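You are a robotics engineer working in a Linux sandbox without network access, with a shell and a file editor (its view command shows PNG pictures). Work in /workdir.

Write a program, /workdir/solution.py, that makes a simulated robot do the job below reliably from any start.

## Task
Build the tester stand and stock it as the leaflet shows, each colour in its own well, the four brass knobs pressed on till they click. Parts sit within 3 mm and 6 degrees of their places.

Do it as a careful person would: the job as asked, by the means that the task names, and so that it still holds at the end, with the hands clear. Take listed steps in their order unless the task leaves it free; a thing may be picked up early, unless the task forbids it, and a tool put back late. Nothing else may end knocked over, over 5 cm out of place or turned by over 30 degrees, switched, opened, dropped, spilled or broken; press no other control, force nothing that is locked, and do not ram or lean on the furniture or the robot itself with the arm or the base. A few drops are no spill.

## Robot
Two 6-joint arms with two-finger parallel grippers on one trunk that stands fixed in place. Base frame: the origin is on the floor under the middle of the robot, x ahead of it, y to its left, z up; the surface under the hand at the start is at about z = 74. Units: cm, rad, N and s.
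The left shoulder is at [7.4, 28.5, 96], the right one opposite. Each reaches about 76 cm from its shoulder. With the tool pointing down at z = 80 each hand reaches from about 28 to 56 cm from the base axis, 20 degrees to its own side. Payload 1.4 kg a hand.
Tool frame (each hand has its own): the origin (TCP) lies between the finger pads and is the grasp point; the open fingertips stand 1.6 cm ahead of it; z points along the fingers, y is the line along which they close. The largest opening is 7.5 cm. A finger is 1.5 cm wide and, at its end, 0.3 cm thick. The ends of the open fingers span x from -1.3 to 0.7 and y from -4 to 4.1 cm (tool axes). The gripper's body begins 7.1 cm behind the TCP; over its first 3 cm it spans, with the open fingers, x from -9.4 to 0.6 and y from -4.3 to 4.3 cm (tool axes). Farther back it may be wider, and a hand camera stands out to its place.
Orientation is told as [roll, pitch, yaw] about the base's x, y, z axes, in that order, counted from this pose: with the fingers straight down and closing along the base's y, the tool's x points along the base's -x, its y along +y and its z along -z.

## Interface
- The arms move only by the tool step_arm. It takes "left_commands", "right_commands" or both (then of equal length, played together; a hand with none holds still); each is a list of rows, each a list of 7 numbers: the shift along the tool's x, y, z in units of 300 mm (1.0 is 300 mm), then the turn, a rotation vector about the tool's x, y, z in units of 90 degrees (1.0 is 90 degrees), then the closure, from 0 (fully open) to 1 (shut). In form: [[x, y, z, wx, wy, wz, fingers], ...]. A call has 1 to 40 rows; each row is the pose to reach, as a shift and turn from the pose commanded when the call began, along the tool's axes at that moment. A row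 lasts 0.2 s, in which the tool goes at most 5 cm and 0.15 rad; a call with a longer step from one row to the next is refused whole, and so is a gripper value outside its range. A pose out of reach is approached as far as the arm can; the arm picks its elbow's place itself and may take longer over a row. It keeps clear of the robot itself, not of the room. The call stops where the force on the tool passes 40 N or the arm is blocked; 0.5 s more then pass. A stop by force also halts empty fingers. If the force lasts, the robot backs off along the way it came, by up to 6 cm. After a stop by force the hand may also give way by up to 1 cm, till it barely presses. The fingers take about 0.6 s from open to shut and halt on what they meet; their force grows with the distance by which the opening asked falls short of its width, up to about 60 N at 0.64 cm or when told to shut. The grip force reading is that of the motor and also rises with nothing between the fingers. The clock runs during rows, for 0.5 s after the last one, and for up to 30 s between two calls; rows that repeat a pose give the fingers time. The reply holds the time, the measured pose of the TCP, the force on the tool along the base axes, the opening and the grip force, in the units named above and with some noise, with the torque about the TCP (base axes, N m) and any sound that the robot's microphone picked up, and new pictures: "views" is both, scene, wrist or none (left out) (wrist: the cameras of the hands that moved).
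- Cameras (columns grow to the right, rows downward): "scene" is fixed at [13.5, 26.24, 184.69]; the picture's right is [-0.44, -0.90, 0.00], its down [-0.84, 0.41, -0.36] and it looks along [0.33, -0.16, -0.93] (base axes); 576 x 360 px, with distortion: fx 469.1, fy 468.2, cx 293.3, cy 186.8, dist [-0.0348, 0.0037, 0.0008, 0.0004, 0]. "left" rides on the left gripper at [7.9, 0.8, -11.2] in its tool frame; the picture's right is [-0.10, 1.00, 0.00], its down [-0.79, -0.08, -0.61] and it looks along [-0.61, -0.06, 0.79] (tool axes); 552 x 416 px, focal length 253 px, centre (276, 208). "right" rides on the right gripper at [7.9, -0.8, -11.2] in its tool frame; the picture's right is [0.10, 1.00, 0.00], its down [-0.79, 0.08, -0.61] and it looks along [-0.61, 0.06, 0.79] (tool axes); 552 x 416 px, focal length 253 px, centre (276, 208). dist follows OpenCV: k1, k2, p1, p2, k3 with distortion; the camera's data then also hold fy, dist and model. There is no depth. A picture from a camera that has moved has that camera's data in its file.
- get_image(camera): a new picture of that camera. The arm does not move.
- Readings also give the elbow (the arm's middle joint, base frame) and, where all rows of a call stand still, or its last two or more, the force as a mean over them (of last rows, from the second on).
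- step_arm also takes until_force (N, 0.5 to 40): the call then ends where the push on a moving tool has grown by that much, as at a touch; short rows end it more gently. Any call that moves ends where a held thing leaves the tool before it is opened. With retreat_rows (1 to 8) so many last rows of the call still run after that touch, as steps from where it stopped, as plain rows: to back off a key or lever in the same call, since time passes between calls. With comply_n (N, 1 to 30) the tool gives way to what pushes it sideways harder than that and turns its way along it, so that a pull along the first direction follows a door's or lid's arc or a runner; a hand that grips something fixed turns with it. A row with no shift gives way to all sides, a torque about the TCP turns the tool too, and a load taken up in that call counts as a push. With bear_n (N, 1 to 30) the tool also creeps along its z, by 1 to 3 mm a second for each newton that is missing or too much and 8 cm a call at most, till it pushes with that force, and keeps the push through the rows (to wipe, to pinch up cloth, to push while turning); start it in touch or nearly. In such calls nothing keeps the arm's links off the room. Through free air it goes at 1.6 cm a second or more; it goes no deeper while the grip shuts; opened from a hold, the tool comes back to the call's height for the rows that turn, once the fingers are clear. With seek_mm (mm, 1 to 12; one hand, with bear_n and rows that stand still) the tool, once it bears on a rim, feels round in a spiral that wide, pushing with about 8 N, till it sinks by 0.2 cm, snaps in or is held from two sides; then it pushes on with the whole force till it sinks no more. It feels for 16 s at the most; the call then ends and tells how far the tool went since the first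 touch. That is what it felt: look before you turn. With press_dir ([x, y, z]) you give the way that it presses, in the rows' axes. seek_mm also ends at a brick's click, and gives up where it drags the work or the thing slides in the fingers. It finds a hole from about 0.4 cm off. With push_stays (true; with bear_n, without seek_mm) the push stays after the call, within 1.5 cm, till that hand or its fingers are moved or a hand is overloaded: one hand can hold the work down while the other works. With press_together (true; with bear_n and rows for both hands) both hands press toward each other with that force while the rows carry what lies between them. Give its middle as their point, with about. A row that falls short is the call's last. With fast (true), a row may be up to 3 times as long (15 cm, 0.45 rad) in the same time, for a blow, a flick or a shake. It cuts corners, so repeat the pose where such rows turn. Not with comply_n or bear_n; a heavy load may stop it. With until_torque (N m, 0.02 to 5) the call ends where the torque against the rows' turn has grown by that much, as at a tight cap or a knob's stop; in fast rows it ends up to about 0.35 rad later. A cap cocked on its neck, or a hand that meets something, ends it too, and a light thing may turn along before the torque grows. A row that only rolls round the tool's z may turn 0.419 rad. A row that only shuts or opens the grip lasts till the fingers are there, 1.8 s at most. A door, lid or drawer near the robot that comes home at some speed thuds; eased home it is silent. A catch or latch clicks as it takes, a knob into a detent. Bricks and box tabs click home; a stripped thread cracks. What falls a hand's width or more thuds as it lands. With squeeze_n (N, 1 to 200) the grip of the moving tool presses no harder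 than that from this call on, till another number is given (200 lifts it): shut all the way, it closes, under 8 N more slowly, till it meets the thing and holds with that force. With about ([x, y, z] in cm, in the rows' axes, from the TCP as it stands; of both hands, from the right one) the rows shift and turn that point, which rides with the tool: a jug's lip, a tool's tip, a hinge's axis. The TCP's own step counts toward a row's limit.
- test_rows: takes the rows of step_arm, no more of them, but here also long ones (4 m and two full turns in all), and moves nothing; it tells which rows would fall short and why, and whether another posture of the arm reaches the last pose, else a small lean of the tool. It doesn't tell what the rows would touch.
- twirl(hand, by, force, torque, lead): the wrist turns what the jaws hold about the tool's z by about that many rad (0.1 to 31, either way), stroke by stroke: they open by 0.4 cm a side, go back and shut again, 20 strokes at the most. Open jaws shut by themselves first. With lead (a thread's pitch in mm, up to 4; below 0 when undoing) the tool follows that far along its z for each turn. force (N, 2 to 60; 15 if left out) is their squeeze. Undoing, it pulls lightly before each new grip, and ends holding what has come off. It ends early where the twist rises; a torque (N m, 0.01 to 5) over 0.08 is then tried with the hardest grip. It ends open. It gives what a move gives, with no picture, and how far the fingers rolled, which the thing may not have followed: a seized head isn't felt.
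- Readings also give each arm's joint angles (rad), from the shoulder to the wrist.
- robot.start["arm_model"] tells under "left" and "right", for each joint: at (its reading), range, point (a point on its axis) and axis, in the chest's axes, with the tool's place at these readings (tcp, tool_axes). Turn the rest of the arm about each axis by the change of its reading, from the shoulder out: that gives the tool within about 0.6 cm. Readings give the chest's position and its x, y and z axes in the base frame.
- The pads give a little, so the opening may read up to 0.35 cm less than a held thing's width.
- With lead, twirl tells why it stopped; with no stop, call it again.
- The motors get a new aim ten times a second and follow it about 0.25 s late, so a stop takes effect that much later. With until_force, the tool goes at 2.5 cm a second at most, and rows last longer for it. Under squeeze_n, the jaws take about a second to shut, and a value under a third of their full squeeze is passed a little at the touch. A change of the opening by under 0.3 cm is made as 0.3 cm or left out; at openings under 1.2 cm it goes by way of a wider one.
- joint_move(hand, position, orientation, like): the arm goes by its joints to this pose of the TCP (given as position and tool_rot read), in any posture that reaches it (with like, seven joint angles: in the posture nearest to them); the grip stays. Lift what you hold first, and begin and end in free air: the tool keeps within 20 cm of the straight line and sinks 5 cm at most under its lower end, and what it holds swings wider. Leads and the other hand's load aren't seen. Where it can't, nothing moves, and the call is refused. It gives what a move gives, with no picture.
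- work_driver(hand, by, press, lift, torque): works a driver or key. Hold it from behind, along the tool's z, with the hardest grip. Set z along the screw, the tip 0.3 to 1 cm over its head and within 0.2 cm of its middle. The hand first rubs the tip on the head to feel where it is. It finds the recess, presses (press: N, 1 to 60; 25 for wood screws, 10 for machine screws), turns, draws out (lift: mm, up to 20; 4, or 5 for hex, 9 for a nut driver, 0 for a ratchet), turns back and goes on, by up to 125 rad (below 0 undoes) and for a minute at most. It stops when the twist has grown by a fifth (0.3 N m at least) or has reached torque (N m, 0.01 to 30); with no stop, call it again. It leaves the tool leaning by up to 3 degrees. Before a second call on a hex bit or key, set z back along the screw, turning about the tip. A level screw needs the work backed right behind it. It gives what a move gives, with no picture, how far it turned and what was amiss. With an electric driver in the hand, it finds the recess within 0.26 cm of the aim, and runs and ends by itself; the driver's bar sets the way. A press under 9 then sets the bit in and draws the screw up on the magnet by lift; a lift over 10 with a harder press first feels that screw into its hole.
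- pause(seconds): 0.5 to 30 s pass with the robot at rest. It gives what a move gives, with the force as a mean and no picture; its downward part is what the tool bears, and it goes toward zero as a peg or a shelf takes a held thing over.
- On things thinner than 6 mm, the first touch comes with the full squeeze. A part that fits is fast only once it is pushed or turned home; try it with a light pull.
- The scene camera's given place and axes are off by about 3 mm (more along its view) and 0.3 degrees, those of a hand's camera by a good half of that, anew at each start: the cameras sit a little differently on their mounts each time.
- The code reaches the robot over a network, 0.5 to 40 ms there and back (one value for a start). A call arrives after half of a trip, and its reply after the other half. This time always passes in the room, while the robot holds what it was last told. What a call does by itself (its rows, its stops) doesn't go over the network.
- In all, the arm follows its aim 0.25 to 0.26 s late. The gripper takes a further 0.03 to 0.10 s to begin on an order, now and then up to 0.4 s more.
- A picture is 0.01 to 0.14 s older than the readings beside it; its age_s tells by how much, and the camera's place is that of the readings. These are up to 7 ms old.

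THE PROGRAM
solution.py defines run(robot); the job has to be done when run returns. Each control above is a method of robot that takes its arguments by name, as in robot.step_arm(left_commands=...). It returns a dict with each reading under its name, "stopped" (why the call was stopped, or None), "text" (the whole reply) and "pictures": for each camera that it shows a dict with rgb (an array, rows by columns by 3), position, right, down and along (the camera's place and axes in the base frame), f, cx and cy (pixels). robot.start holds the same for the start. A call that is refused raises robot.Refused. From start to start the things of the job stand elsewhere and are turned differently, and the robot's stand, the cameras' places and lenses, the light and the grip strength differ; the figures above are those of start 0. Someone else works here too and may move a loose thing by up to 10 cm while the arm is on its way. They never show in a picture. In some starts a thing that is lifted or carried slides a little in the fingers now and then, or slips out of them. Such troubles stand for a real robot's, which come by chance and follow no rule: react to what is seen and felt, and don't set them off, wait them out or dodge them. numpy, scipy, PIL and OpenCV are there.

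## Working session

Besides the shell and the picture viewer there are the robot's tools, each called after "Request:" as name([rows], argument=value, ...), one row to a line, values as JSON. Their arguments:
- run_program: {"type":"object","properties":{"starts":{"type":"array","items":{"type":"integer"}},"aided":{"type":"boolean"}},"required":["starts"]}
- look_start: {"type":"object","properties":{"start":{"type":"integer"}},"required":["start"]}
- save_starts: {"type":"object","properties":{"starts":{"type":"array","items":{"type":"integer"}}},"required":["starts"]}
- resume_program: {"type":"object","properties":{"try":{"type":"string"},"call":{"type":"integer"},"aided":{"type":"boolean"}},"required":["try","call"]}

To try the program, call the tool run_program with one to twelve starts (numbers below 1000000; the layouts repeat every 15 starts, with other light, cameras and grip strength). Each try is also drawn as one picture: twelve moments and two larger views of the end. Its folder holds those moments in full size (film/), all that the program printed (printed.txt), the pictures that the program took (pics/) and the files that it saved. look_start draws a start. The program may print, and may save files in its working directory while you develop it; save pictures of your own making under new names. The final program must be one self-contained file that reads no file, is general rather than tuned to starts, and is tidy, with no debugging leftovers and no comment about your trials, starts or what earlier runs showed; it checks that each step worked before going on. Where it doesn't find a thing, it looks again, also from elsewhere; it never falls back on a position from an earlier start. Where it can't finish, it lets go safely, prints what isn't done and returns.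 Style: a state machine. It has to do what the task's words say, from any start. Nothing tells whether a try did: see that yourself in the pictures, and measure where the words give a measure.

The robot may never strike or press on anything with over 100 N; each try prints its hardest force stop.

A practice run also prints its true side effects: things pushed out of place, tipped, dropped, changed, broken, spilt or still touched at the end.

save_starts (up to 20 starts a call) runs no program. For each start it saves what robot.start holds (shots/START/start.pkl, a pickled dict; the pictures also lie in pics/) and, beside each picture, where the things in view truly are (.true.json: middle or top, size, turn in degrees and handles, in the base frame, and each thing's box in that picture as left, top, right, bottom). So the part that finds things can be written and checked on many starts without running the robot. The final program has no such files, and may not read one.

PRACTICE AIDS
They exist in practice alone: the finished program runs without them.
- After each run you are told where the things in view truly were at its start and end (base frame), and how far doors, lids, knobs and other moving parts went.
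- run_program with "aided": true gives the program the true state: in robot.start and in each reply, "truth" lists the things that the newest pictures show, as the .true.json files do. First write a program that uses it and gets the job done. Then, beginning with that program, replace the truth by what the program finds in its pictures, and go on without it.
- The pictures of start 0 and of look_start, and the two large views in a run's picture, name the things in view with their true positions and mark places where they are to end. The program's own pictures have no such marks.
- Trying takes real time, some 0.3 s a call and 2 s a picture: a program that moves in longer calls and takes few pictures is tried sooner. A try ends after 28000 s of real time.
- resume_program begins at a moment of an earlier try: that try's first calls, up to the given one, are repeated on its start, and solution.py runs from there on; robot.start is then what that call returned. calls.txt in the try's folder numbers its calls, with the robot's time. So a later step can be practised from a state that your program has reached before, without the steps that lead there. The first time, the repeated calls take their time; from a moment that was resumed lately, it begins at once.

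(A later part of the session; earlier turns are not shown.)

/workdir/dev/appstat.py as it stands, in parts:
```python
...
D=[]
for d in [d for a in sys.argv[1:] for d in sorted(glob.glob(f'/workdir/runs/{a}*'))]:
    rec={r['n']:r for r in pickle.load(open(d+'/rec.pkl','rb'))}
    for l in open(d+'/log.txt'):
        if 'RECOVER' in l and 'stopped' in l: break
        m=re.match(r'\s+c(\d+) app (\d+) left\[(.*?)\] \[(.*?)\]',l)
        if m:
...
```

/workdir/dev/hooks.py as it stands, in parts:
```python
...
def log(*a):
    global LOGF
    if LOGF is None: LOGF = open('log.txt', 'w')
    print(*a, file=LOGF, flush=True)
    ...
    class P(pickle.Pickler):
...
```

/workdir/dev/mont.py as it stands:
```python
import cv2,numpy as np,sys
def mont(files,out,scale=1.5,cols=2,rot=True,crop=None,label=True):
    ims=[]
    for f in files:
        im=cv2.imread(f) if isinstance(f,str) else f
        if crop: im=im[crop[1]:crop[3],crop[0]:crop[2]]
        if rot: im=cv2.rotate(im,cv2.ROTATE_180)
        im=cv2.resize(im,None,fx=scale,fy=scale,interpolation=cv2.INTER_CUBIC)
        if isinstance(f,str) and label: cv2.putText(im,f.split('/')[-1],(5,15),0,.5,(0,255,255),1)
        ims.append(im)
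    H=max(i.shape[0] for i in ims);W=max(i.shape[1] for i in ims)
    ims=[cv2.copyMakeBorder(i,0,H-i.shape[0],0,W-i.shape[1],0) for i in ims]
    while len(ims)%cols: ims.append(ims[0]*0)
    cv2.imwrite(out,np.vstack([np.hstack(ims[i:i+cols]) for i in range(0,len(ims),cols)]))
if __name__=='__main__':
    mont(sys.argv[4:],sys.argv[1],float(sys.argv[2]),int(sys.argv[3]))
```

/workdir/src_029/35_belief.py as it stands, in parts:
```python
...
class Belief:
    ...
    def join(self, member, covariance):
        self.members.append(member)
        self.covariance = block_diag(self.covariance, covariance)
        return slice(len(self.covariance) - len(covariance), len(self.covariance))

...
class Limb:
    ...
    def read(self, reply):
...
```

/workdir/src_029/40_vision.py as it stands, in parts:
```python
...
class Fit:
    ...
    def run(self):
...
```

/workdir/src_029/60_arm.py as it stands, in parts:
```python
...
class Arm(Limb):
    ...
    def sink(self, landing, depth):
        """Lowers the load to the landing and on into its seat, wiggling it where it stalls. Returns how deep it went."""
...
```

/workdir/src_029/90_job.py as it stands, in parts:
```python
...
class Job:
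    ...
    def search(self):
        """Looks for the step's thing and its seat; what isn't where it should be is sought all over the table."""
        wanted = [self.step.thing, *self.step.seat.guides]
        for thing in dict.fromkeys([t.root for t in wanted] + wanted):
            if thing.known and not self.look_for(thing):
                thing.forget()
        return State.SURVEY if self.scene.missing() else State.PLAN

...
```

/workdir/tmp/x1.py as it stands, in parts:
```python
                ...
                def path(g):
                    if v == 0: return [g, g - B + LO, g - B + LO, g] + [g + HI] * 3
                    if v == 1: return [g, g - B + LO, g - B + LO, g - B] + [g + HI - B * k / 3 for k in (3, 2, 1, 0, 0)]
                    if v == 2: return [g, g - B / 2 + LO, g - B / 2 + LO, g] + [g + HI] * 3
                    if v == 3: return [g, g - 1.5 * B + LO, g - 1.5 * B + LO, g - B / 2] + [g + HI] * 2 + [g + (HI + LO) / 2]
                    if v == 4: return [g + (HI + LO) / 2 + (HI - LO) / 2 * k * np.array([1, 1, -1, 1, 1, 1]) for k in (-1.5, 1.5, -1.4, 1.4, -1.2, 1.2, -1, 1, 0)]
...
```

```bash
cd /workdir && cat > dev/ins.py <<'EOF'
# ins.py RUN... [name filter]: each insertion: predicted miss, moves of the tool, result
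import sys,re,glob,os,numpy as np
flt=[a for a in sys.argv[1:] if not a[0].isdigit()]
for d in [d for a in sys.argv[1:] if a[0].isdigit() for d in sorted(glob.glob(f'/workdir/runs/{a}*'))]:
    L=open(d+'/log.txt').read().split('\n')
    for i,l in enumerate(L):
        m=re.match(r'== c(\d+) t\d+ INSERT (.*) \(',l)
        if not m or flt and not any(f in m[2] for f in flt): continue
        miss=re.search(r'\[(.*?)\] h(.*)',L[i-1]); P=[];res='';err=''
        for k in L[i+1:]:
            if k.startswith('== '): res=k.split()[3]; break
            p=re.search(r' (sink.follow|sink.bear|wiggle) .*dq\[(.*?)\] p\[(.*?)\]',k)
            if p: P.append((p[1][-4],np.array(p[3].split(),float),p[2]))
            if 'error' in k: err=re.search(r'\[(.*?)\]',k)[1]
        end=P[-1][1]
        f=lambda v:' '.join(f'{x:4.1f}' for x in v)
        print(os.path.basename(d)[2:].replace('start',''),f'c{m[1]:4}',f'{m[2][:8]:8}','miss',f(np.array(miss[1].split(),float)[:2]),'h',miss[2],'| land-end',f((P[0][1]-end)*10),'| b1',f((P[1][1]-end)*10) if len(P)>1 else '',''.join(p[0] for p in P).replace('l','').replace('b','.').replace('g','~'),'| err',f(np.array(err.split(),float)[:3]),res[:3])
EOF
python3 dev/ins.py 029 blotter jar
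```

```text
9_0 c521  blotter  miss -0.0 -0.1 h 0.83 | land-end  1.2  0.9 13.6 | b1 -0.1 -0.1  7.9 .... | err -0.4 -0.1 -0.1 REL
9_0 c547  blotter  miss  0.1  0.8 h 0.86 | land-end -0.5 -0.7 11.4 | b1 -0.1 -0.5  4.8 ... | err  0.7 -0.1 -0.4 REL
9_0 c574  blotter  miss -0.2  0.4 h 0.79 | land-end  0.3  0.5 10.8 | b1  0.2 -0.4  4.4 ... | err -0.4 -0.9  0.2 REL
9_0 c602  blotter  miss -0.5  0.6 h 0.83 | land-end  0.7  0.1 12.6 | b1  0.2 -0.3  3.9 ... | err -0.1 -0.8  0.0 REL
9_0 c628  jar      miss  0.1  0.4 h 0.67 | land-end  0.5  0.2  5.6 | b1  0.0 -0.5  0.8 ... | err -0.0 -0.7  0.2 REL
9_2 c530  blotter  miss  0.0 -0.1 h 0.79 | land-end -1.0  1.6  2.3 | b1 -0.4  1.9  0.3 ..~~~ | err  1.6 -1.5 11.3 REC
9_2 c548  blotter  miss -0.3 -0.3 h 0.90 | land-end  0.3  0.5 12.8 | b1 -0.6  0.2  7.6 .... | err -0.0 -0.2 -0.3 REL
9_2 c574  blotter  miss -0.1 -0.2 h 0.95 | land-end  0.0  0.2 11.2 | b1 -0.5 -0.2  4.0 ... | err  0.9  0.3  0.2 REL
9_2 c603  blotter  miss  0.1 -0.6 h 0.74 | land-end  1.1  0.7 13.4 | b1  0.3 -0.4  6.3 .... | err -0.3 -0.1 -0.1 REL
9_2 c631  blotter  miss -0.6 -0.4 h 0.70 | land-end  0.4  0.6 12.4 | b1 -0.2 -0.2  5.4 ... | err  0.6  0.1 -0.1 REL
9_2 c658  jar      miss -0.5 -0.3 h 0.66 | land-end  0.0  2.2  5.8 | b1  0.0  1.7  1.6 ..~~~ | err -0.4 -1.1  4.5 REC
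9_2 c675  jar      miss -0.0  0.5 h 0.63 | land-end  0.5  1.5 12.1 | b1 -0.4 -0.1  5.6 .... | err -0.2 -0.6  0.5 REL
9_3 c616  blotter  miss -0.2 -0.8 h 0.93 | land-end -0.1  1.9  1.3 | b1  1.2  2.0  0.8 .~~~ | err  0.5 -1.2 10.5 REC
9_3 c636  blotter  miss -0.4 -0.3 h 0.99 | land-end -5.4  0.1 -0.9 | b1 -1.7  1.4 -1.6 ..~~~ | err  8.9 -0.5 14.7 REC
9_3 c654  blotter  miss -0.1  0.1 h 0.96 | land-end -7.9  2.0 -1.5 | b1 -3.5  3.5 -2.2 ..~~~ | err 10.7 -3.0 15.1 REC
9_3 c677  blotter  miss -0.2  0.4 h 0.85 | land-end -2.9  0.6 -0.8 | b1  2.4  2.6 -1.7 ..~~~ | err  4.7 -1.3 14.2 REC
9_3 c695  blotter  miss -0.2  0.4 h 0.47 | land-end  0.4  0.4  9.7 | b1  0.0  0.3  0.5 .. | err -1.0 -0.2  0.2 REL
9_3 c719  blotter  miss -0.7 -0.4 h 0.51 | land-end -6.9 -0.3 -2.0 | b1 -2.1  1.6 -2.9 ..~~~ | err 10.8 -0.9 16.0 REC
9_3 c744  blotter  miss  0.1  0.2 h 0.69 | land-end -1.4 -0.3 12.1 | b1 -0.1  0.0  4.8 ... | err  1.9  0.1 -1.4 REL
9_3 c770  blotter  miss -0.7  0.2 h 0.77 | land-end -0.3  0.5 10.7 | b1 -0.5  0.3  2.1 ... | err -0.1 -0.2  0.1 REL
9_3 c803  blotter  miss -0.6  0.2 h 0.70 | land-end  1.4  0.7 11.3 | b1  0.0  0.0  4.4 ... | err -0.7 -0.6  0.4 REL
9_3 c831  blotter  miss -0.1 -0.5 h 0.96 | land-end -0.7 -0.3 11.6 | b1  0.0 -0.2  5.0 ... | err  0.5  0.2 -0.6 REL
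9_3 c856  jar      miss  0.3  0.1 h 0.82 | land-end  0.4  0.6  8.1 | b1 -0.1  0.1  0.4 .. | err -0.5 -0.7  0.3 REL
9_4 c553  blotter  miss -0.8 -0.2 h 0.78 | land-end -0.5  0.2 10.3 | b1 -0.6  0.0  3.4 ... | err  0.8 -0.1 -0.2 REL
9_4 c578  blotter  miss -0.3 -0.4 h 0.72 | land-end -0.3  0.3 10.8 | b1 -0.8 -0.2  3.8 ... | err  1.4 -0.1  3.1 REL
9_4 c605  blotter  miss -0.6  0.5 h 0.70 | land-end -0.9 -0.5 11.2 | b1 -0.8 -0.3  4.7 ... | err  1.9 -0.3 -0.3 REL
9_4 c631  blotter  miss  0.4 -0.4 h 0.77 | land-end -0.7 -0.5 11.5 | b1 -0.4 -0.5  4.7 ... | err  1.7  0.0 -0.1 REL
9_4 c657  jar      miss -0.5  0.6 h 0.78 | land-end  0.6  0.9  7.0 | b1 -0.1  0.1  0.3 .. | err -0.7 -0.7  0.3 REL
9_6 c582  blotter  miss  0.2  0.3 h 0.80 | land-end -0.1 -0.3 11.1 | b1  0.1 -0.5  5.4 ... | err  REC
9_6 c600  blotter  miss -0.2 -0.9 h 0.97 | land-end  0.7  0.7 10.9 | b1  0.2  0.1  2.7 ... | err  0.9  0.1  0.8 REL
9_6 c625  blotter  miss  0.4  0.4 h 0.73 | land-end -0.4 -0.1 10.9 | b1  0.1 -0.1  2.5 ... | err -0.7 -0.4  4.2 REL
9_6 c657  blotter  miss -0.2 -0.1 h 0.80 | land-end  1.4  1.0 13.2 | b1  0.4  0.0  6.8 ... | err -0.1 -0.6  4.9 REL
9_6 c685  blotter  miss  0.5  0.5 h 0.65 | land-end  1.0  0.2 13.3 | b1  0.6 -0.3  8.1 .... | err -0.5 -0.5  0.2 REL
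9_6 c738  jar      miss -0.2  0.5 h 0.63 | land-end  1.3  1.6 10.0 | b1 -0.3  0.1  1.4 ... | err -0.2 -0.8  0.3 REL
9_8 c577  blotter  miss  0.0  0.3 h 0.78 | land-end  0.9  0.9 11.9 | b1  1.4  1.3 11.3 .~~~.. | err -0.5 -0.8  0.3 REL
9_8 c612  blotter  miss -0.1 -0.4 h 0.82 | land-end -0.2  0.0 11.0 | b1 -0.7 -0.2  4.1 ... | err -0.0  0.0  0.2 REL
9_8 c642  blotter  miss -0.4  0.3 h 0.88 | land-end -0.1  0.2 10.9 | b1 -0.2  0.0  2.7 ... | err  0.6 -0.2  0.1 REL
9_8 c675  blotter  miss  0.4 -0.1 h 0.74 | land-end  0.3 -0.2 12.4 | b1  0.3 -0.5  6.5 .... | err  0.1 -0.2  3.5 REL
9_8 c708  jar      miss  0.2  0.4 h 0.80 | land-end  0.1  0.0  7.6 | b1  0.3 -0.3  0.4 .. | err -0.3 -0.4  0.5 REL
```

```bash
cd /workdir
cat > dev/ins2.py <<'EOF'
import sys,subprocess,re,collections,numpy as np
out=subprocess.run(['python3','/workdir/dev/ins.py']+sys.argv[1:],capture_output=True,text=True).stdout
D=collections.defaultdict(list);F=collections.Counter()
for l in out.strip().split('\n'):
    name=re.search(r'c\d+ +(.*?) +miss',l)[1]; name='tester' if name.split()[0] in 'green orange blue pink purple red'.split() else name
    num=lambda s:[float(x) for x in re.findall(r'-?\d+\.\d+',s)]
    p=l.split('|'); 
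    if l.endswith('REC'): F[name]+=1; continue
    v=num(p[0])[:2]+num(p[1])[:2]+num(p[3])[:3]
    if len(v)==7: D[name].append(v)
np.set_printoptions(precision=1,suppress=True,floatmode='fixed')
for k,v in D.items(): v=np.array(v); print(f'{k:9} n{len(v):3} fail{F[k]:2} miss',v[:,:2].mean(0),'land-end',v[:,2:4].mean(0),v[:,2:4].std(0),'err',v[:,4:].mean(0),v[:,4:].std(0))
EOF
python3 dev/ins2.py 029 028 027
```

```text
side pan  n 25 fail 2 miss [-0.1  0.1] land-end [0.1 0.2] [0.5 0.6] err [ 0.1 -0.5  0.3] [0.7 0.2 0.5]
plain sh  n  9 fail 0 miss [0.0 0.1] land-end [ 0.6 -0.3] [1.2 0.5] err [-0.4  0.5  0.3] [0.5 0.4 0.1]
slotted   n  8 fail 0 miss [ 0.1 -0.1] land-end [0.4 0.1] [0.7 0.6] err [-0.5  0.1  0.6] [0.6 0.3 0.4]
knob      n 32 fail 0 miss [ 0.1 -0.1] land-end [ 0.3 -0.1] [0.7 0.9] err [-0.3  0.1  1.5] [0.7 0.7 0.6]
name boa  n  8 fail 0 miss [-0.0 -0.2] land-end [0.4 0.3] [0.5 0.4] err [ 0.4  0.1 -0.2] [0.2 0.5 0.4]
tester    n 54 fail 2 miss [0.0 0.1] land-end [0.4 0.3] [0.6 0.5] err [-0.5 -0.2  0.2] [0.5 0.5 0.9]
blotter   n 37 fail13 miss [-0.1  0.0] land-end [0.1 0.3] [0.9 0.7] err [ 0.1 -0.4  1.1] [1.1 0.5 3.2]
jar       n  8 fail 1 miss [-0.0  0.2] land-end [0.3 0.7] [0.6 0.6] err [-0.3 -0.5  0.4] [0.2 0.2 0.3]
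```

```bash
cd /workdir && cat src/40_vision.py
```

```text
# ---------------------------------------------------------------- pictures

CAMERA_PLACE = np.array([7.9, 0.8, -11.2])
CAMERA_AXES = np.array([[-0.096, 0.9954, 0.001], [-0.786, -0.076, -0.6135], [-0.6107, -0.059, 0.7897]])
FINGER = np.array([(0.65, 0.0, 1.3), (0.65, 0.3, 1.3), (-0.7, 0.0, 1.5), (-0.7, 0.3, 1.5), (0.65, 0.7, -1.6), (-3.1, 0.0, -1.6),
                   (0.65, 2.4, -5.2), (-5.2, 0.0, -3.9), (0.65, 2.4, -7.1), (0.65, 0.0, -7.1), (-5.2, 0.0, -7.1)])
COLOURS = {"walnut": (0.62, 0.44, 0.33), "shaded walnut": (0.4, 0.28, 0.2), "maple": (1.1, 0.93, 0.7), "maroon": (0.34, 0.15, 0.15),
           "grey": (0.56, 0.58, 0.6), "brass": (0.6, 0.46, 0.17), "coffee": (0.25, 0.19, 0.16), "print": (0.45, 0.35, 0.31),
           "lid": (0.65, 0.6, 0.59), "label": (0.6, 0.53, 0.38),
           "green": (0.33, 0.68, 0.32), "orange": (1.1, 0.66, 0.37), "blue": (0.26, 0.41, 0.85),
           "pink": (1.02, 0.63, 0.78), "purple": (0.6, 0.38, 0.85), "red": (0.78, 0.26, 0.24)}


def nominal_mount(side):
    m = MIRROR[side]
    axes = CAMERA_AXES * [1, m, 1] * np.array([m, 1, 1])[:, None]
    return frame(Rotation.from_matrix(axes.T).as_matrix(), CAMERA_PLACE * [1, m, 1])


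def chroma(rgb):
    return rgb / (np.sum(rgb, -1, keepdims=True) + 1e-6)


def likeness(rgb, name):
    """How much white-balanced colours look like the named one, from 0 to 1."""
    wanted = np.array(COLOURS[name])
    leeway = 0.02 + 0.25 * norm(chroma(wanted) - 1 / 3)
    lightness = np.log((rgb.sum(-1) + 0.03) / wanted.sum()) / (0.15 + 4 * leeway)
    return np.exp(-0.5 * ((chroma(rgb) - chroma(wanted)) ** 2).sum(-1) / leeway ** 2 - 0.5 * lightness ** 2)


class Picture:
    """A hand camera's picture. It is of use until that arm moves."""

    def __init__(self, data, limb, white=None):
        rgb = np.asarray(data["rgb"], np.float32)
        self.camera, self.focal = limb.camera, data["f"]
        self.centre = np.array([data["cx"] - 0.5, data["cy"] - 0.5])
        self.size = np.array(rgb.shape[1::-1])
        self.white = np.percentile(rgb[:self.size[1] // 2:4, ::4], 90, axis=(0, 1)).astype(np.float32) if white is None else white
        self.colour, self.colour_maps = rgb / self.white, {}
        self.smooth = cv2.GaussianBlur(self.colour ** 0.8, (0, 0), 0.6)
        self.blocked = np.zeros(rgb.shape[:2], np.uint8)
        self.block_fingers(limb, 4)
        self.block_out(limb, [(0.7, y, z) for y in (-6.5, 6.5) for z in (-6.7, -11.0)], 4)

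    def pixels(self, in_camera):
        return in_camera[..., :2] / np.maximum(in_camera[..., 2:], 0.5) * self.focal + self.centre

    def index(self, pixels):
        whole = np.clip(pixels.round().astype(int), 0, self.size - 1)
        return whole[..., 1], whole[..., 0]

    def block_out(self, limb, in_tool, margin):
        points = apply(inv(self.camera.pose) @ limb.pose, in_tool)
        if points[:, 2].min() > 0.5:
            hull = cv2.convexHull(np.clip(self.pixels(points), -5000, 5000).round().astype(np.int32))
            cv2.fillConvexPoly(self.blocked, hull, 1)
            cv2.polylines(self.blocked, [hull], True, 1, 2 * margin + 1)

    def block_spheres(self, centres, radii):
        for point, radius in zip(apply(inv(self.camera.pose), centres), radii):
            if point[2] > radius + 1:
                cv2.circle(self.blocked, self.pixels(point).round().astype(int).tolist(), int(self.focal * radius / point[2]), 1, -1)

    def block_fingers(self, limb, margin):
        for sign in (1, -1):
            finger = (FINGER + [0, limb.width / 2, 0]) * [1, sign, 1]
            for part in (finger[:6], finger[4:]):
                self.block_out(limb, part, margin)

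    def shows(self, pixels):
        return ((pixels > 3) & (pixels < self.size - 4)).all(-1) & (self.blocked[self.index(pixels)] == 0)

    @cached_property
    def response(self):
        """For eight directions, the strength of the best edge across it within three pixels."""
        gx, gy = (cv2.Sobel(self.smooth, cv2.CV_32F, *order) / 8 for order in ((1, 0), (0, 1)))
        xx, xy, yy = (gx * gx).sum(2), (gx * gy).sum(2), (gy * gy).sum(2)
        strength = np.minimum(np.sqrt(xx + yy) / 0.08, 1) * (self.blocked == 0)
        direction = np.arctan2(2 * xy, xx - yy)
        disc = cv2.getStructuringElement(cv2.MORPH_ELLIPSE, (7, 7))
        maps = [strength * np.maximum(np.cos(direction - k * np.pi / 4), 0) ** 2 for k in range(8)]
        return np.array([cv2.GaussianBlur(cv2.dilate(m, disc), (0, 0), 1.5) for m in maps])

    def colour_scores(self, colour, in_camera):
        if colour not in self.colour_maps:
            scores = np.where(self.blocked, 0, cv2.blur(likeness(self.colour, colour), (3, 3)) - 0.2)
            scores[[0, -1]] = scores[:, [0, -1]] = 0
            self.colour_maps[colour] = scores
        return self.colour_maps[colour][self.index(self.pixels(in_camera))]

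    def project(self, T, edges):
        """Edge samples under one pose in the camera's axes, or a stack of poses: points, pixels and normals."""
        points = apply(T, edges[:, :3])
        pixels = self.pixels(points)
        along = self.pixels(apply(T, edges[:, :3] + 0.01 * edges[:, 3:])) - pixels
        along /= norm(along, axis=-1, keepdims=True) + 1e-12
        return points, pixels, along[..., ::-1] * (-1, 1)

    def edge_scores(self, poses, edges):
        _, pixels, normals = self.project(poses, edges)
        bins = np.round(np.arctan2(normals[..., 1], normals[..., 0]) * 8 / np.pi).astype(int) % 8
        return np.where(self.shows(pixels), self.response[(bins, *self.index(pixels))] - 0.3, 0).mean(-1), pixels

    def nearest_edges(self, pixels, normals, reach):
        """Along each normal, the offset of the likeliest edge within reach pixels, and how clear it is (0 to 1)."""
        offsets = np.arange(-reach - 1.5, reach + 1.6, 0.5)
        tangents = normals[:, ::-1] * (1, -1)
        profile = 0
        for aside in (-1, 0, 1):
            at = (pixels[:, None] + offsets[:, None] * normals[:, None] + aside * tangents[:, None]).astype(np.float32)
            profile = profile + cv2.remap(self.smooth, at[..., 0], at[..., 1], cv2.INTER_LINEAR, borderMode=cv2.BORDER_REPLICATE) / 3
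        slope = norm(profile[:, 2:] - profile[:, :-2], axis=2)
        before, here, after, offsets = slope[:, :-2], slope[:, 1:-1], slope[:, 2:], offsets[2:-2]
        merit = np.sqrt(here) * ((here >= before) & (here >= after)) * np.exp(-0.5 * (offsets / reach) ** 2)
        best = np.arange(len(pixels)), merit.argmax(1)
        fine = 0.25 * (before[best] - after[best]) / np.minimum(before[best] - 2 * here[best] + after[best], -1e-9)
        clarity = np.clip((here[best] - 0.015) / 0.06, 0, 1) * (merit[best] > 0)
        return offsets[best[1]] + np.clip(fine, -0.5, 0.5), clarity


def distinct_best(scores, pixels, apart, keep):
    chosen = []
    for i in np.argsort(-scores)[:300]:
        if all(np.abs(pixels[i] - pixels[k]).mean() > apart for k in chosen):
            chosen.append(i)
        if len(chosen) == keep:
            break
    return chosen


class Fit:
    """Matches the edges of things that move as one to a picture.

    The unknown is a twist of the first thing as the camera sees it; the belief, and any slack, hold it to zero.
    Misses count in pixels or, close up, in units of FINEST cm.
    """

    INDEPENDENT, FINEST = 20, 0.07

    def __init__(self, picture, group, others=(), slack=0):
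        self.picture, self.thing, self.slack = picture, group[0], slack
        back = inv(self.thing.pose)
        self.group = [(t, back @ t.pose) for t in group]
        self.solids = self.group + [(t, back @ t.pose) for t in others if t not in group]
        self.guess = inv(back @ picture.camera.pose)
        self.H = self.thing.sensitivity_from(picture.camera)
        self.prior = self.thing.belief.spread(self.H) + spreads(0.015, 0.05) + slack
        self.x = np.zeros(6)
        self.edges = self.visible_edges()
        points, pixels, _ = picture.project(self.guess, self.edges)
        self.count = int((picture.shows(pixels) & (points[:, 2] > 1)).sum())
        self.share = self.surprise = 0

    @property
    def relative(self):
        return self.guess @ twist(self.x)

    def unhidden(self, points, solids):
        eye, clear = inv(self.relative)[:3, 3], np.ones(len(points), bool)
        for thing, T in solids:
            back = inv(T)
            clear &= ~thing.shape.hides(apply(back, points), apply(back, eye))
        return clear

    def visible_edges(self):
        eye, edges = inv(self.relative)[:3, 3], []
        for thing, T in self.group:
            own = thing.shape.edges_from(apply(inv(T), eye))
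            edges.append(np.hstack([apply(T, own[:, :3]), own[:, 3:] @ T[:3, :3].T]))
        edges = np.vstack(edges)
        return edges[self.unhidden(edges[:, :3], self.solids)]

    def refine(self, x, reaches):
        """The twist that puts the edges on those nearby, with the rows, misses and weights of that match."""
        picture, information = self.picture, np.linalg.inv(self.prior)
        for reach in reaches:
            points, pixels, normals = picture.project(self.guess @ twist(x), self.edges)
            seen = picture.shows(pixels) & (points[:, 2] > 1)
            if seen.sum() < 6:
                return x, np.zeros((0, 6)), np.zeros(0), np.zeros(0), np.zeros(0)
            own, normals = self.edges[seen, :3], normals[seen]
            grain = np.maximum(self.FINEST * picture.focal / points[seen, 2:], 1)
            offsets, clarity = picture.nearest_edges(pixels[seen], normals * grain, reach)
            targets, normals = pixels[seen] + offsets[:, None] * normals * grain, normals / grain
            for _ in range(4):
                T = self.guess @ twist(x)
                points = apply(T, own)
                misses = ((targets - picture.pixels(points)) * normals).sum(1)
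                pull = np.c_[normals, -(normals * points[:, :2]).sum(1) / points[:, 2]] * picture.focal / points[:, 2:]
                J = np.c_[pull @ self.guess[:3, :3], np.cross(own, pull @ T[:3, :3])]
                weights = clarity / (1 + (misses / (0.25 * reach)) ** 2) / (0.4 * reach) ** 2
                step = np.linalg.solve(J.T @ (J * weights[:, None]) + information, J.T @ (weights * misses) - information @ x)
                x, misses = x + step, misses - J @ step
        return x, J, misses, weights, clarity

    def starts(self):
        """The guess and, if the edges may be far from it, the best of many random twists."""
        def poses_at(xs):
            return self.guess @ frame(Rotation.from_rotvec(xs[:, 3:]).as_matrix(), xs[:, :3])

        edges = self.edges[self.picture.shows(self.picture.project(self.guess, self.edges)[1])]
        edges = edges[::max(1, len(edges) // 70)]
        draws = np.random.default_rng(0).multivariate_normal(np.zeros(6), self.prior, 2400, method="eigh")
        scatter = np.median(norm(self.picture.pixels(apply(poses_at(draws[:30]), edges[:, :3])).std(0), axis=1))
        if scatter < 1.5:
            return [np.zeros(6)], (4, 2.5)
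        xs = 1.3 * draws[:int(25 * scatter ** 2)]
        if scatter > 6:
            best = xs[distinct_best(*self.picture.edge_scores(poses_at(xs), edges), 4, 8)]
            xs = (best[:, None] + 0.3 * draws[:200]).reshape(-1, 6)
        return [np.zeros(6)] + list(xs[distinct_best(*self.picture.edge_scores(poses_at(xs), edges), 2.5, 5)]), (6, 4, 2.5)

    def run(self):
        if self.count < 8:
            return self
        information, best = np.linalg.inv(self.prior), -np.inf
        starts, reaches = self.starts()
        for x in starts:
            x, _, misses, _, clarity = self.refine(x, reaches)
            merit = (clarity * np.exp(-0.5 * (misses / 0.6) ** 2) - 0.25).sum() - 0.5 * x @ information @ x
            if merit > best:
                best, self.x = merit, x
        self.edges = self.visible_edges()
        self.x, J, misses, weights, clarity = self.refine(self.x, (2.5, 1.5, 1.5))
        self.count = len(misses)
        self.share = ((np.abs(misses) < 0.8) & (clarity > 0.1)).sum() / max(self.count, 1)
        weights = weights * min(1, self.INDEPENDENT / max(self.count, 1))
        self.weight, self.pull = J.T @ (J * weights[:, None]), J.T @ (weights * (misses + J @ self.x))
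        estimate = np.linalg.solve(self.weight + information, self.pull)
        self.surprise = np.sqrt(estimate @ information @ estimate)
        return self

    def tint(self):
        """How well the colours agree where the things should show them; None if none is in sight."""
        agreement = []
        for thing, T in self.group:
            for colour, points in thing.shape.spots.items():
                points = apply(T, points)
                pixels = self.picture.pixels(apply(self.relative, points))
                seen = self.picture.shows(pixels) & self.unhidden(points, [s for s in self.solids if s[0] is not thing])
                agreement += list(likeness(self.picture.colour[self.picture.index(pixels[seen])], colour))
        return np.mean(agreement) if agreement else None

    def accept(self, slack=0):
        self.thing.loosen(self.slack + slack)
        posterior = np.linalg.inv(self.weight + np.linalg.inv(self.prior + slack))
        self.thing.belief.learn(self.H, self.prior + slack, posterior @ self.pull, posterior)


def likely_places(picture, group, places, keep=4):
    """Of many places for the group's first thing, those where colours and edges agree best with the picture."""
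    back, to_camera = inv(group[0].pose), inv(picture.camera.pose)
    middles = apply(to_camera, places[:, :3, 3] + 2 * UP)
    pixels = picture.pixels(middles)
    places = places[(middles[:, 2] > 3) & ((pixels > -60) & (pixels < picture.size + 60)).all(1)]
    if len(places) == 0:
        return []
    tints = np.hstack([picture.colour_scores(colour, apply(to_camera @ places, apply(back @ thing.pose, points)))
                       for thing in group for colour, points in thing.shape.spots.items()]).mean(1)
    order = np.argsort(-tints)[:2500]
    places, tints = places[order], tints[order]
    group[0].place = places[0]
    edges = Fit(picture, group).edges
    scores, pixels = picture.edge_scores(to_camera @ places, edges[::max(1, len(edges) // 80)])
    return places[distinct_best(scores + tints, pixels, 6, keep)]
```

```bash
cd /workdir && python3 dev/ins.py 029 028 side tester plain slotted name | grep -E "~|REC"; awk '/^== c81 /,/^== c175/' runs/029_start3/log.txt | grep -vE " app " | cut -c1-200 | sed -n 18,90p
```

```text
9_2 c70   side pan miss -0.1  0.3 h 0.58 | land-end  0.6 -0.4 16.2 | b1  0.1 -0.1 14.5 ...~~~... | err -0.3 -0.6  0.4 REL
9_3 c42   side pan miss -0.6 -0.6 h 0.81 | land-end  0.3  1.0 16.2 | b1  0.4  0.4 14.2 ..~... | err  0.8 -0.2 -0.0 REL
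9_3 c111  side pan miss  0.1  0.2 h 0.79 | land-end -0.1 -0.2  2.5 | b1  0.2 -0.3  0.7 ..~~~ | err  0.3 -0.9 14.9 REC
9_3 c132  side pan miss  0.3 -0.0 h 0.66 | land-end  0.1  1.2  2.7 | b1  0.6  0.8  0.4 ..~~~ | err -0.6 -1.3 14.4 REC
9_3 c160  side pan miss -0.5 -0.0 h 0.54 | land-end  1.3  0.0 15.5 | b1  1.5 -0.2 13.7 ..~~~... | err -0.2 -1.0  1.8 REL
8_0 c108  plain sh miss  0.3  0.4 h 0.58 | land-end -1.5 -0.4 21.8 | b1 -1.9  0.0 18.0 ....~. | err  0.6  0.2  0.4 REL
8_0 c518  red test miss -0.1  0.2 h 0.77 | land-end  1.1  0.5  9.0 | b1  0.4  0.0  3.0 ... | err -2.4 -1.6  3.9 REC
8_1 c104  side pan miss  0.2 -0.4 h 0.57 | land-end  0.4  0.4 14.7 | b1 -0.1  0.7 11.6 ..~.~... | err  0.8 -0.7  0.3 REL
8_1 c426  orange t miss  0.5 -0.5 h 0.87 | land-end -1.0  0.2  6.2 | b1 -1.5 -0.2  0.2 ..~~~ | err  0.3  0.3  1.2 REL
8_6 c53   side pan miss -0.0 -0.6 h 0.48 | land-end -0.6  1.8 14.2 | b1 -0.3  0.9  6.2 ..~. | err -0.1 -0.6  0.7 REL
8_6 c97   side pan miss  0.0 -0.7 h 0.49 | land-end  1.2  0.2 16.9 | b1  1.4  0.0 15.4 ...~~~.... | err -0.4 -0.3 -0.1 REL
8_8 c113  side pan miss -0.5 -0.1 h 0.53 | land-end  0.4  0.3 15.8 | b1  1.0  0.7 13.5 ..~.. | err  0.3 -0.4 -0.5 REL
  c94 213.4 r travel.follow n24 dq[   82   374  -880   981  -646 -1179] p[52.15 -9.64 90.11] w7.5 F[-9.8, -2.9, -2.2] 
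   pic c95 l: base 0.86/157/1.0 [-0.6 -0.4 -0.8  0.1 -0.2  0.1]; !side pa 0.74/58/1.1 [-0.1 -0.3  0.  -0.5  0.   0.1]; side pa 0.93/54/1.7 [-0.  -0.5  0.  -0.9  0.   0.2]; !side pa 0.87/55/1.5 [-0.1 -
   pic c95 r: base 1.00/203/0.8 [-0.3  1.2 -0.4  0.3  0.  -0. ]; side pa 0.86/132/0.8 [-0.2  0.5 -0.6  0.2 -0.1 -0. ]
      true [ 1.55 12.86 11.4 ] z[79.8, 91.1] yaw1 est [ 1.51 12.9  11.54] yaw0.6
  c96 216.7 l straight.follow n6 dq[  7 110 -43 -64   2  28] p[51.07  4.87 80.6 ] w1.12 F[-5.4, 4.8, 2.5] 
== c96 t217 ALIGN side panel (19)
   pic c102 l: base 0.91/156/1.0 [-0.2  0.6 -0.1 -0.  -0.2  0.1]; side pa 0.84/55/0.9 [0.  0.3 0.1 0.1 0.  0.1]; !side pa 0.84/55/0.8 [0.1 0.4 0.1 0.2 0.1 0.2]; !side pa 0.89/56/2.1 [ 0.  -1.1  0.  -1
   pic c102 r: base 0.98/156/0.6 [-0.2 -0.   0.3 -0.1 -0.1  0.1]; side pa 0.83/134/0.4 [ 0.1  0.4 -0.4  0.1 -0.  -0. ]; !side pa 0.66/135/0.6 [ 0.3  0.1 -3.6 -0.1 -0.1  0.1]; !side pa 0.80/134/0.5 [ 0
      true [ 3.27 12.42  8.3 ] z[76.7, 87.9] yaw0 est [ 3.19 12.42  8.43] yaw-0.3
     miss 1.4 [-0.4  0.7  0.   0.6 -0.6  0.3] h0.43
   pic c107 l: base 0.86/155/1.0 [-0.2 -0.  -0.2 -0.  -0.3  0. ]; !side pa 0.56/55/0.7 [ 0.   0.2  0.2  0.1  0.  -0. ]; !side pa 0.67/57/1.7 [-0.1  0.7  0.1  0.4  0.2 -0.4]; side pa 0.90/49/2.4 [-0.5 
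   pic c107 r: base 0.99/154/0.3 [ 0.1 -0.2  0.1  0.  -0.1 -0. ]; side pa 0.78/134/1.4 [ 0.   0.1  0.3  0.  -0.9  0. ]; !side pa 0.83/134/1.2 [ 0.3  0.5  0.4  0.5 -1.2  0.2]; !side pa 0.80/134/0.5 [ 0
      true [ 3.26 12.52  8.4 ] z[76.8, 88.0] yaw0 est [ 3.18 12.51  8.45] yaw-1.1
     miss 2.4 [ 0.3  0.2 -0.   0.9 -1.1  1.1] h0.45
   pic c111 l: base 0.89/152/0.8 [-0.6 -0.2  0.1 -0.  -0.1  0. ]; side pa 0.85/55/0.8 [ 0.1 -0.2  0.1 -0.1 -0.1  0. ]
   pic c111 r: base 0.99/156/0.7 [-0.2 -0.4 -0.  -0.1 -0.1  0. ]; side pa 0.83/134/0.7 [ 0.1  0.3  0.1  0.1 -0.3  0.1]; !side pa 0.81/134/0.6 [ 0.1  0.4  0.1  0.7 -0.5  0.3]; !side pa 0.83/134/0.6 [ 0
      true [ 3.27 12.42  8.7 ] z[77.0, 88.4] yaw1 est [ 3.16 12.4   8.79] yaw0.2
     miss 0.6 [ 0.1  0.2  0.   0.5 -0.  -0.2] h0.79
== c111 t244 INSERT side panel (19)
  c112 246.1 l sink.follow n2 dq[-1 17  4 -6 -1  0] p[51.54  5.04 79.94] w1.12 F[-1.0, 0.1, 1.1] 
  c113 247.0 l sink.bear n2 dq[ 0  6 -2 -4  2  2] p[51.57  5.03 79.76] w1.12 F[-3.8, 1.1, 5.8] 
  c114 248.0 l sink.bear n2 dq[-1  2  1 -5 -1  3] p[51.59  4.99 79.73] w1.12 F[-6.7, 2.7, 7.0] 
  c115 252.6 l wiggle n20 dq[-2 -1 -1  3 -4 -1] p[51.58  5.04 79.72] w1.12 F[-0.4, -1.7, 3.5] 
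  c116 257.1 l wiggle n20 dq[-2  0  0  1  1  2] p[51.55  5.06 79.69] w1.12 F[-2.7, 2.0, 4.2] 
  c117 261.7 l wiggle n20 dq[1 0 0 0 1 2] p[51.55  5.06 79.69] w1.12 F[0.5, -1.2, 3.7] 
     sunk 0.25 of 1.6
  c118 262.4 l insert.rest n1 dq[-2 -2  1 -2 -3  1] p[51.58  5.08 79.76] w1.12 F[1.9, -0.9, -0.4] 
   pic c119 l: base 0.90/156/1.8 [ 0.8  1.3 -0.4 -0.  -0.   0.2]; side pa 0.86/28/0.7 [ 0.4 -0.   0.2  0.1 -0.3  0. ]
   pic c119 r: base 0.99/154/1.3 [ 0.3  0.1  0.7  0.  -0.1 -0.1]; side pa 0.78/111/0.4 [ 0.1 -0.1 -0.2  0.1 -0.2  0. ]; !side pa 0.80/111/0.3 [ 0.2  0.  -0.2  0.4 -0.3  0.1]; !side pa 0.79/111/0.5 [ 0
      true [ 3.07 12.41  7.8 ] z[76.1, 87.5] yaw1 est [ 2.97 12.4   7.89] yaw-0.2
     error side panel [ 0.3 -0.9 14.9  0.1 -0.6 -0.2] [1.49 0.67]
== c119 t263 RECOVER side panel (19) TROUBLE the side panel didn't go in
  c120 264.9 l recover.rest n1 dq[0 0 0 0 0 0] p[51.53  4.97 79.8 ] w1.12 F[2.0, -1.0, -0.2] 
  c121 266.6 l straight.follow n6 dq[ -2 -31  -1  37   0   1] p[51.36  5.   80.86] w1.12 F[1.1, 0.2, -4.5] 
   pic c122 l: side pa 0.84/55/0.8 [1.2 0.2 0.1 0.2 0.  0.2]; !side pa 0.84/55/0.7 [1.2 0.2 0.  0.3 0.1 0.2]; !side pa 0.84/55/0.7 [1.3 0.2 0.1 0.3 0.  0.2]
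   pic c122 r: side pa 0.80/133/1.2 [-0.7 -0.1 -0.5  0.  -0.3  0. ]; !side pa 0.80/133/0.8 [-0.5  0.1 -0.7  0.2 -0.4  0.3]; !side pa 0.79/133/1.0 [-0.4  0.3 -0.7  0.4 -0.5  0.3]
      true [ 2.87 12.51  8.8 ] z[77.1, 88.5] yaw1 est [ 2.8  12.49  8.88] yaw-0.1
== c122 t267 CARRY side panel (19)
  c123 270.3 l travel.follow n6 dq[ -17 -105   34   80   -4  -24] p[49.95  5.02 83.71] w1.12 F[5.3, -2.2, -3.3] 
  c124 273.4 r travel.follow n11 dq[ -79 -244  644 -608 -154  170] p[ 49.12 -10.96  86.36] w7.5 F[6.8, 2.0, -0.2] 
   pic c125 l: base 0.87/163/1.1 [-0.6 -0.3 -0.6  0.1 -0.1 -0.1]; side pa 0.89/57/0.9 [0.2 0.2 0.1 0.  0.  0. ]
   pic c125 r: base 0.97/227/0.4 [ 0.2  0.6  0.1  0.  -0.   0.1]; side pa 0.89/146/1.6 [ 1.   0.7 -1.  -0.  -0.5 -0. ]
      true [ 1.47 12.46 11.7 ] z[80.0, 91.4] yaw1 est [ 1.44 12.5  11.76] yaw-0.1
  c126 276.6 l straight.follow n6 dq[ 16 112 -36 -73  17  19] p[51.02  4.77 80.53] w1.12 F[-6.8, 3.2, 2.5] 
== c126 t277 ALIGN side panel (19)
   pic c130 l: base 0.94/154/1.1 [ 0.4  0.5 -0.1 -0.  -0.3  0.1]; side pa 0.82/55/1.1 [-0.1 -0.3  0.2 -0.2  0.1 -0.1]; !side pa 0.78/55/0.9 [ 0.  -0.4  0.3 -0.3 -0.  -0.1]; !side pa 0.82/56/0.9 [-0.  
   pic c130 r: base 0.95/201/0.8 [-0.1 -0.3  0.4 -0.1 -0.   0. ]; side pa 0.78/146/1.5 [-0.1  0.3 -1.   0.  -0.   0. ]; !side pa 0.81/146/0.4 [ 0.2  0.3 -1.5 -0.4 -0.   0.3]; !side pa 0.81/146/1.3 [ 0
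      true [ 3.17 12.32  8.6 ] z[76.9, 88.3] yaw1 est [ 3.11 12.35  8.63] yaw-0.5
     miss 2.1 [ 0.6  1.1  0.   0.6 -0.3  0.5] h0.63
   pic c132 l: base 0.91/151/1.2 [ 0.3  0.2  0.1 -0.  -0.3  0.1]; side pa 0.82/55/1.1 [-0.  -0.2  0.3 -0.1  0.1 -0. ]; !side pa 0.79/56/0.8 [ 0.  -0.4  0.5 -0.3 -0.1  0. ]; !side pa 0.81/54/0.9 [ 0.1 
   pic c132 r: base 0.97/201/0.5 [-0.2 -0.1  0.2 -0.  -0.  -0. ]; side pa 0.68/146/1.1 [-0.1  0.3 -0.7  0.  -0.2  0.1]; !side pa 0.72/146/0.5 [ 0.1  0.3 -1.4 -0.3 -0.2  0.3]; !side pa 0.73/146/1.2 [ 0
      true [ 3.17 12.52  8.6 ] z[76.9, 88.3] yaw1 est [ 3.14 12.47  8.66] yaw-0.0
     miss 0.6 [ 0.3 -0.  -0.   0.7 -0.2 -0. ] h0.66
== c132 t287 INSERT side panel (19)
  c133 288.6 l sink.follow n2 dq[ 0 14  1 -2  2  1] p[51.5   5.09 79.95] w1.12 F[-0.4, 0.6, 2.6] 
  c134 289.5 l sink.bear n2 dq[-1  8 -2 -8 -1 -3] p[51.55  5.05 79.72] w1.12 F[-2.7, 1.4, 5.2] 
  c135 290.7 l sink.bear n2 dq[-1  0  0  0 -1 -1] p[51.53  5.01 79.71] w1.12 F[-3.8, 2.7, 6.2] 
  c136 295.2 l wiggle n20 dq[ 1 -1  0  0  1  2] p[51.53  5.01 79.71] w1.12 F[-5.9, 2.2, 4.1] 
  c137 299.8 l wiggle n20 dq[-1  0  1 -1  0  0] p[51.52  5.02 79.69] w1.12 F[-2.8, 1.0, 4.2] 
  c138 304.4 l wiggle n20 dq[-1  1  0  1  3  4] p[51.49  4.97 79.68] w1.12 F[-5.3, 4.1, 3.2] 
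     sunk 0.31 of 1.6
  c139 305.1 l insert.rest n1 dq[-2 -2  1 -2 -1  2] p[51.49  4.98 79.68] w1.12 F[-4.7, 3.1, 1.9] 
   pic c140 l: base 0.90/161/1.5 [-0.3 -0.1 -1.1 -0.  -0.  -0.1]; side pa 0.86/28/0.7 [ 0.3 -0.1  0.4  0.  -0.1 -0.1]
   pic c140 r: base 0.98/170/0.9 [-0.2 -0.3 -0.4 -0.1  0.  -0.1]; side pa 0.75/118/1.1 [-0.5  0.  -0.7 -0.  -0.1 -0. ]; !side pa 0.81/118/0.5 [-0.3  0.1 -1.4 -0.3 -0.1 -0.1]; !side pa 0.79/119/1.2 [-0
      true [ 3.07 12.41  7.8 ] z[76.1, 87.5] yaw1 est [ 2.95 12.44  7.84] yaw-0.4
     error side panel [-0.6 -1.3 14.4 -0.6  0.1 -0.4] [1.44 0.75]
== c140 t306 RECOVER side panel (19) TROUBLE the side panel didn't go in
  c141 307.3 l recover.rest n1 dq[ 0  0 -2  3 -2 -1] p[51.5   4.96 79.82] w1.12 F[-2.0, 1.7, 0.4] 
  c142 309.0 l straight.follow n6 dq[ -1 -25  -7  39   1   1] p[51.39  5.01 80.68] w1.12 F[0.6, 0.8, -4.9] 
   pic c143 l: side pa 0.91/57/1.0 [1.1 0.3 0.  0.3 0.3 0. ]
   pic c143 r: side pa 0.73/146/1.8 [-0.2  0.1 -0.8 -0.1 -0.8  0. ]; !side pa 0.78/146/1.3 [ 0.4  0.2 -1.6 -0.4 -1.1  0.4]; !side pa 0.78/146/1.8 [ 0.3  0.1 -1.4 -0.5 -1.   0.6]
      true [ 2.97 12.51  8.5 ] z[76.9, 88.2] yaw1 est [ 2.86 12.5   8.59] yaw-0.4
== c143 t310 CARRY side panel (19)
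```

```bash
cd /workdir && awk '/^== c582 /,/^== c610/' runs/029_start6/log.txt | grep -vE " app " | cut -c1-330 | grep -E "==|pic|sunk|error|true" | head -30; cat dev/crop.py; python3 dev/crop.py 029_start6 552 500 170 1 3 582 588 600 606 2>&1 | tail -3
```

```text
== c582 t1143 INSERT blotter holder (5)
     sunk 1.26 of 1.2
   pic c588 l: base 0.85/689/0.7 [-0.4  0.3 -0.3  0.   0.   0.2]
   pic c588 r: base 0.81/503/0.8 [-0.4 -0.  -0.4 -0.  -0.1 -0.1]; !blotter 0.47/17/0.3 [-0.1 -0.   0.2 -0.1  0.3  0. ]; !blotter 0.50/10/0.8 [ 0.2 -0.   4.3  0.1 -0.  -0. ]; !blotter 0.57/14/1.4 [-0.5 -0.1  1.4 -0.9  2.6 -0. ]
      true [-6.63 -9.92  5.4 ] z[75.2, 83.6] yaw0 est [ -6.58 -10.02   5.4 ] yaw-0.3
== c588 t1149 RECOVER blotter holder (5) TROUBLE the blotter holder isn't to be seen
   pic c591 l: blotter 1.00/11/0.4 [-0.1 -0.1  0.5 -0.   0.1  0. ]
   pic c591 r: blotter 0.81/27/0.5 [-0.2 -0.  -0.3 -0.1  0.2  0. ]; !blotter 0.85/27/0.3 [-0.1  0.  -0.4 -0.2  0.3  0. ]; !blotter 0.81/27/0.4 [-0.4 -0.1 -0.3 -0.2  0.5 -0. ]
      true [ -6.63 -10.02   7.8 ] z[77.6, 86.0] yaw1 est [ -6.65 -10.05   7.81] yaw-0.3
== c591 t1153 CARRY blotter holder (5)
   pic c594 l: base 0.87/702/1.0 [-0.1  0.2 -0.8  0.1 -0.1  0.2]; blotter 0.94/33/0.3 [ 0.1  0.   0.2  0.1 -0.3 -0. ]
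   pic c594 r: base 0.83/851/0.3 [-0.1  0.1  0.2 -0.   0.  -0.1]; blotter 0.93/27/0.4 [-0.1 -0.1 -0.1  0.   0.  -0. ]
      true [ -7.42 -10.33  10.5 ] z[80.3, 88.7] yaw1 est [ -7.44 -10.36  10.5 ] yaw-0.1
== c595 t1161 ALIGN blotter holder (5)
   pic c600 l: base 0.87/681/0.6 [-0.3 -0.  -0.3 -0.  -0.   0. ]; blotter 0.90/21/0.1 [-0.1  0.   0.1  0.  -0.  -0. ]
   pic c600 r: base 0.79/704/0.6 [ 0.  -0.3  0.4 -0.1 -0.  -0.1]; blotter 0.78/27/0.3 [-0.  -0.1 -0.  -0.1  0.1  0. ]; !blotter 0.78/27/0.4 [-0.  -0.2 -0.  -0.2  0.2  0. ]; !blotter 0.78/27/0.5 [-0.2 -0.2 -0.1 -0.5  0.5  0. ]
      true [-6.23 -9.61  7.5 ] z[77.3, 85.8] yaw1 est [-6.22 -9.69  7.56] yaw-0.1
== c600 t1169 INSERT blotter holder (5)
     sunk 1.24 of 1.2
   pic c606 l: base 0.86/664/0.8 [-0.5 -0.2 -0.1  0.  -0.   0. ]
   pic c606 r: base 0.83/492/0.3 [-0.   0.   0.2 -0.1 -0.1 -0. ]; blotter 0.71/14/1.5 [ 1.1  0.4  0.8  0.3 -0.9  0. ]; !blotter 0.80/10/0.8 [ 0.   0.1  4.4  0.  -0.  -0. ]; !blotter 1.00/14/1.4 [ 2.6  0.8  0.7  1.3 -3.8  0. ]
      true [-6.63 -9.92  5.4 ] z[75.2, 83.6] yaw1 est [-6.56 -9.98  5.48] yaw-0.2
     error blotter holder [ 0.9  0.1  0.8 -0.1 -0.6 -0.2] [0.12 0.69]
== c606 t1175 RELEASE blotter holder (5)
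   pic c610 l: base 0.85/709/0.8 [ 0.2 -0.2  0.3 -0.  -0.1  0.1]; blotter 0.83/92/0.9 [-1.  -0.4 -0.5  0.   0.3 -0.1]
   pic c610 r: base 0.81/853/0.8 [ 0.5 -0.5 -0.5 -0.2  0.1 -0.2]; blotter 0.76/94/0.3 [-0.  -0.2 -0.1  0.1  0.   0.5]
      true [-6.63 -9.92  5.4 ] z[75.2, 83.6] yaw1 est [ -6.63 -10.03   5.43] yaw-0.1
     error blotter holder [ 0.  -0.4  0.3 -0.1 -0.5 -0.1] [0.05 0.49]
== c610 t1181 PLAN blotter holder (4)
# crop.py RUN cx cy half scale cols calls : crops (overlay pixels, unrotated 1104x832) of overlays
import sys,glob
sys.path.insert(0,'/workdir/dev')
from mont import mont
run=sys.argv[1]; cx,cy,h=map(int,sys.argv[2:5]); F=[]
for a in sys.argv[7:]:
    n=a.rstrip('lrb'); F+=sorted(glob.glob(f'/workdir/runs/{run}/o{int(n):04d}{a[len(n):]}*.jpg'))
mont(F,'/workdir/tmp/m.png',float(sys.argv[5]),int(sys.argv[6]),crop=(cx-h,cy-h,cx+h,cy+h))
```

```bash
cd /workdir && python3 dev/crop.py 029_start6 590 440 110 1.5 4 582r 588r 600r 606r 582l 588l 600l 606l 2>&1 | tail -3
```

```text
(no output)
```

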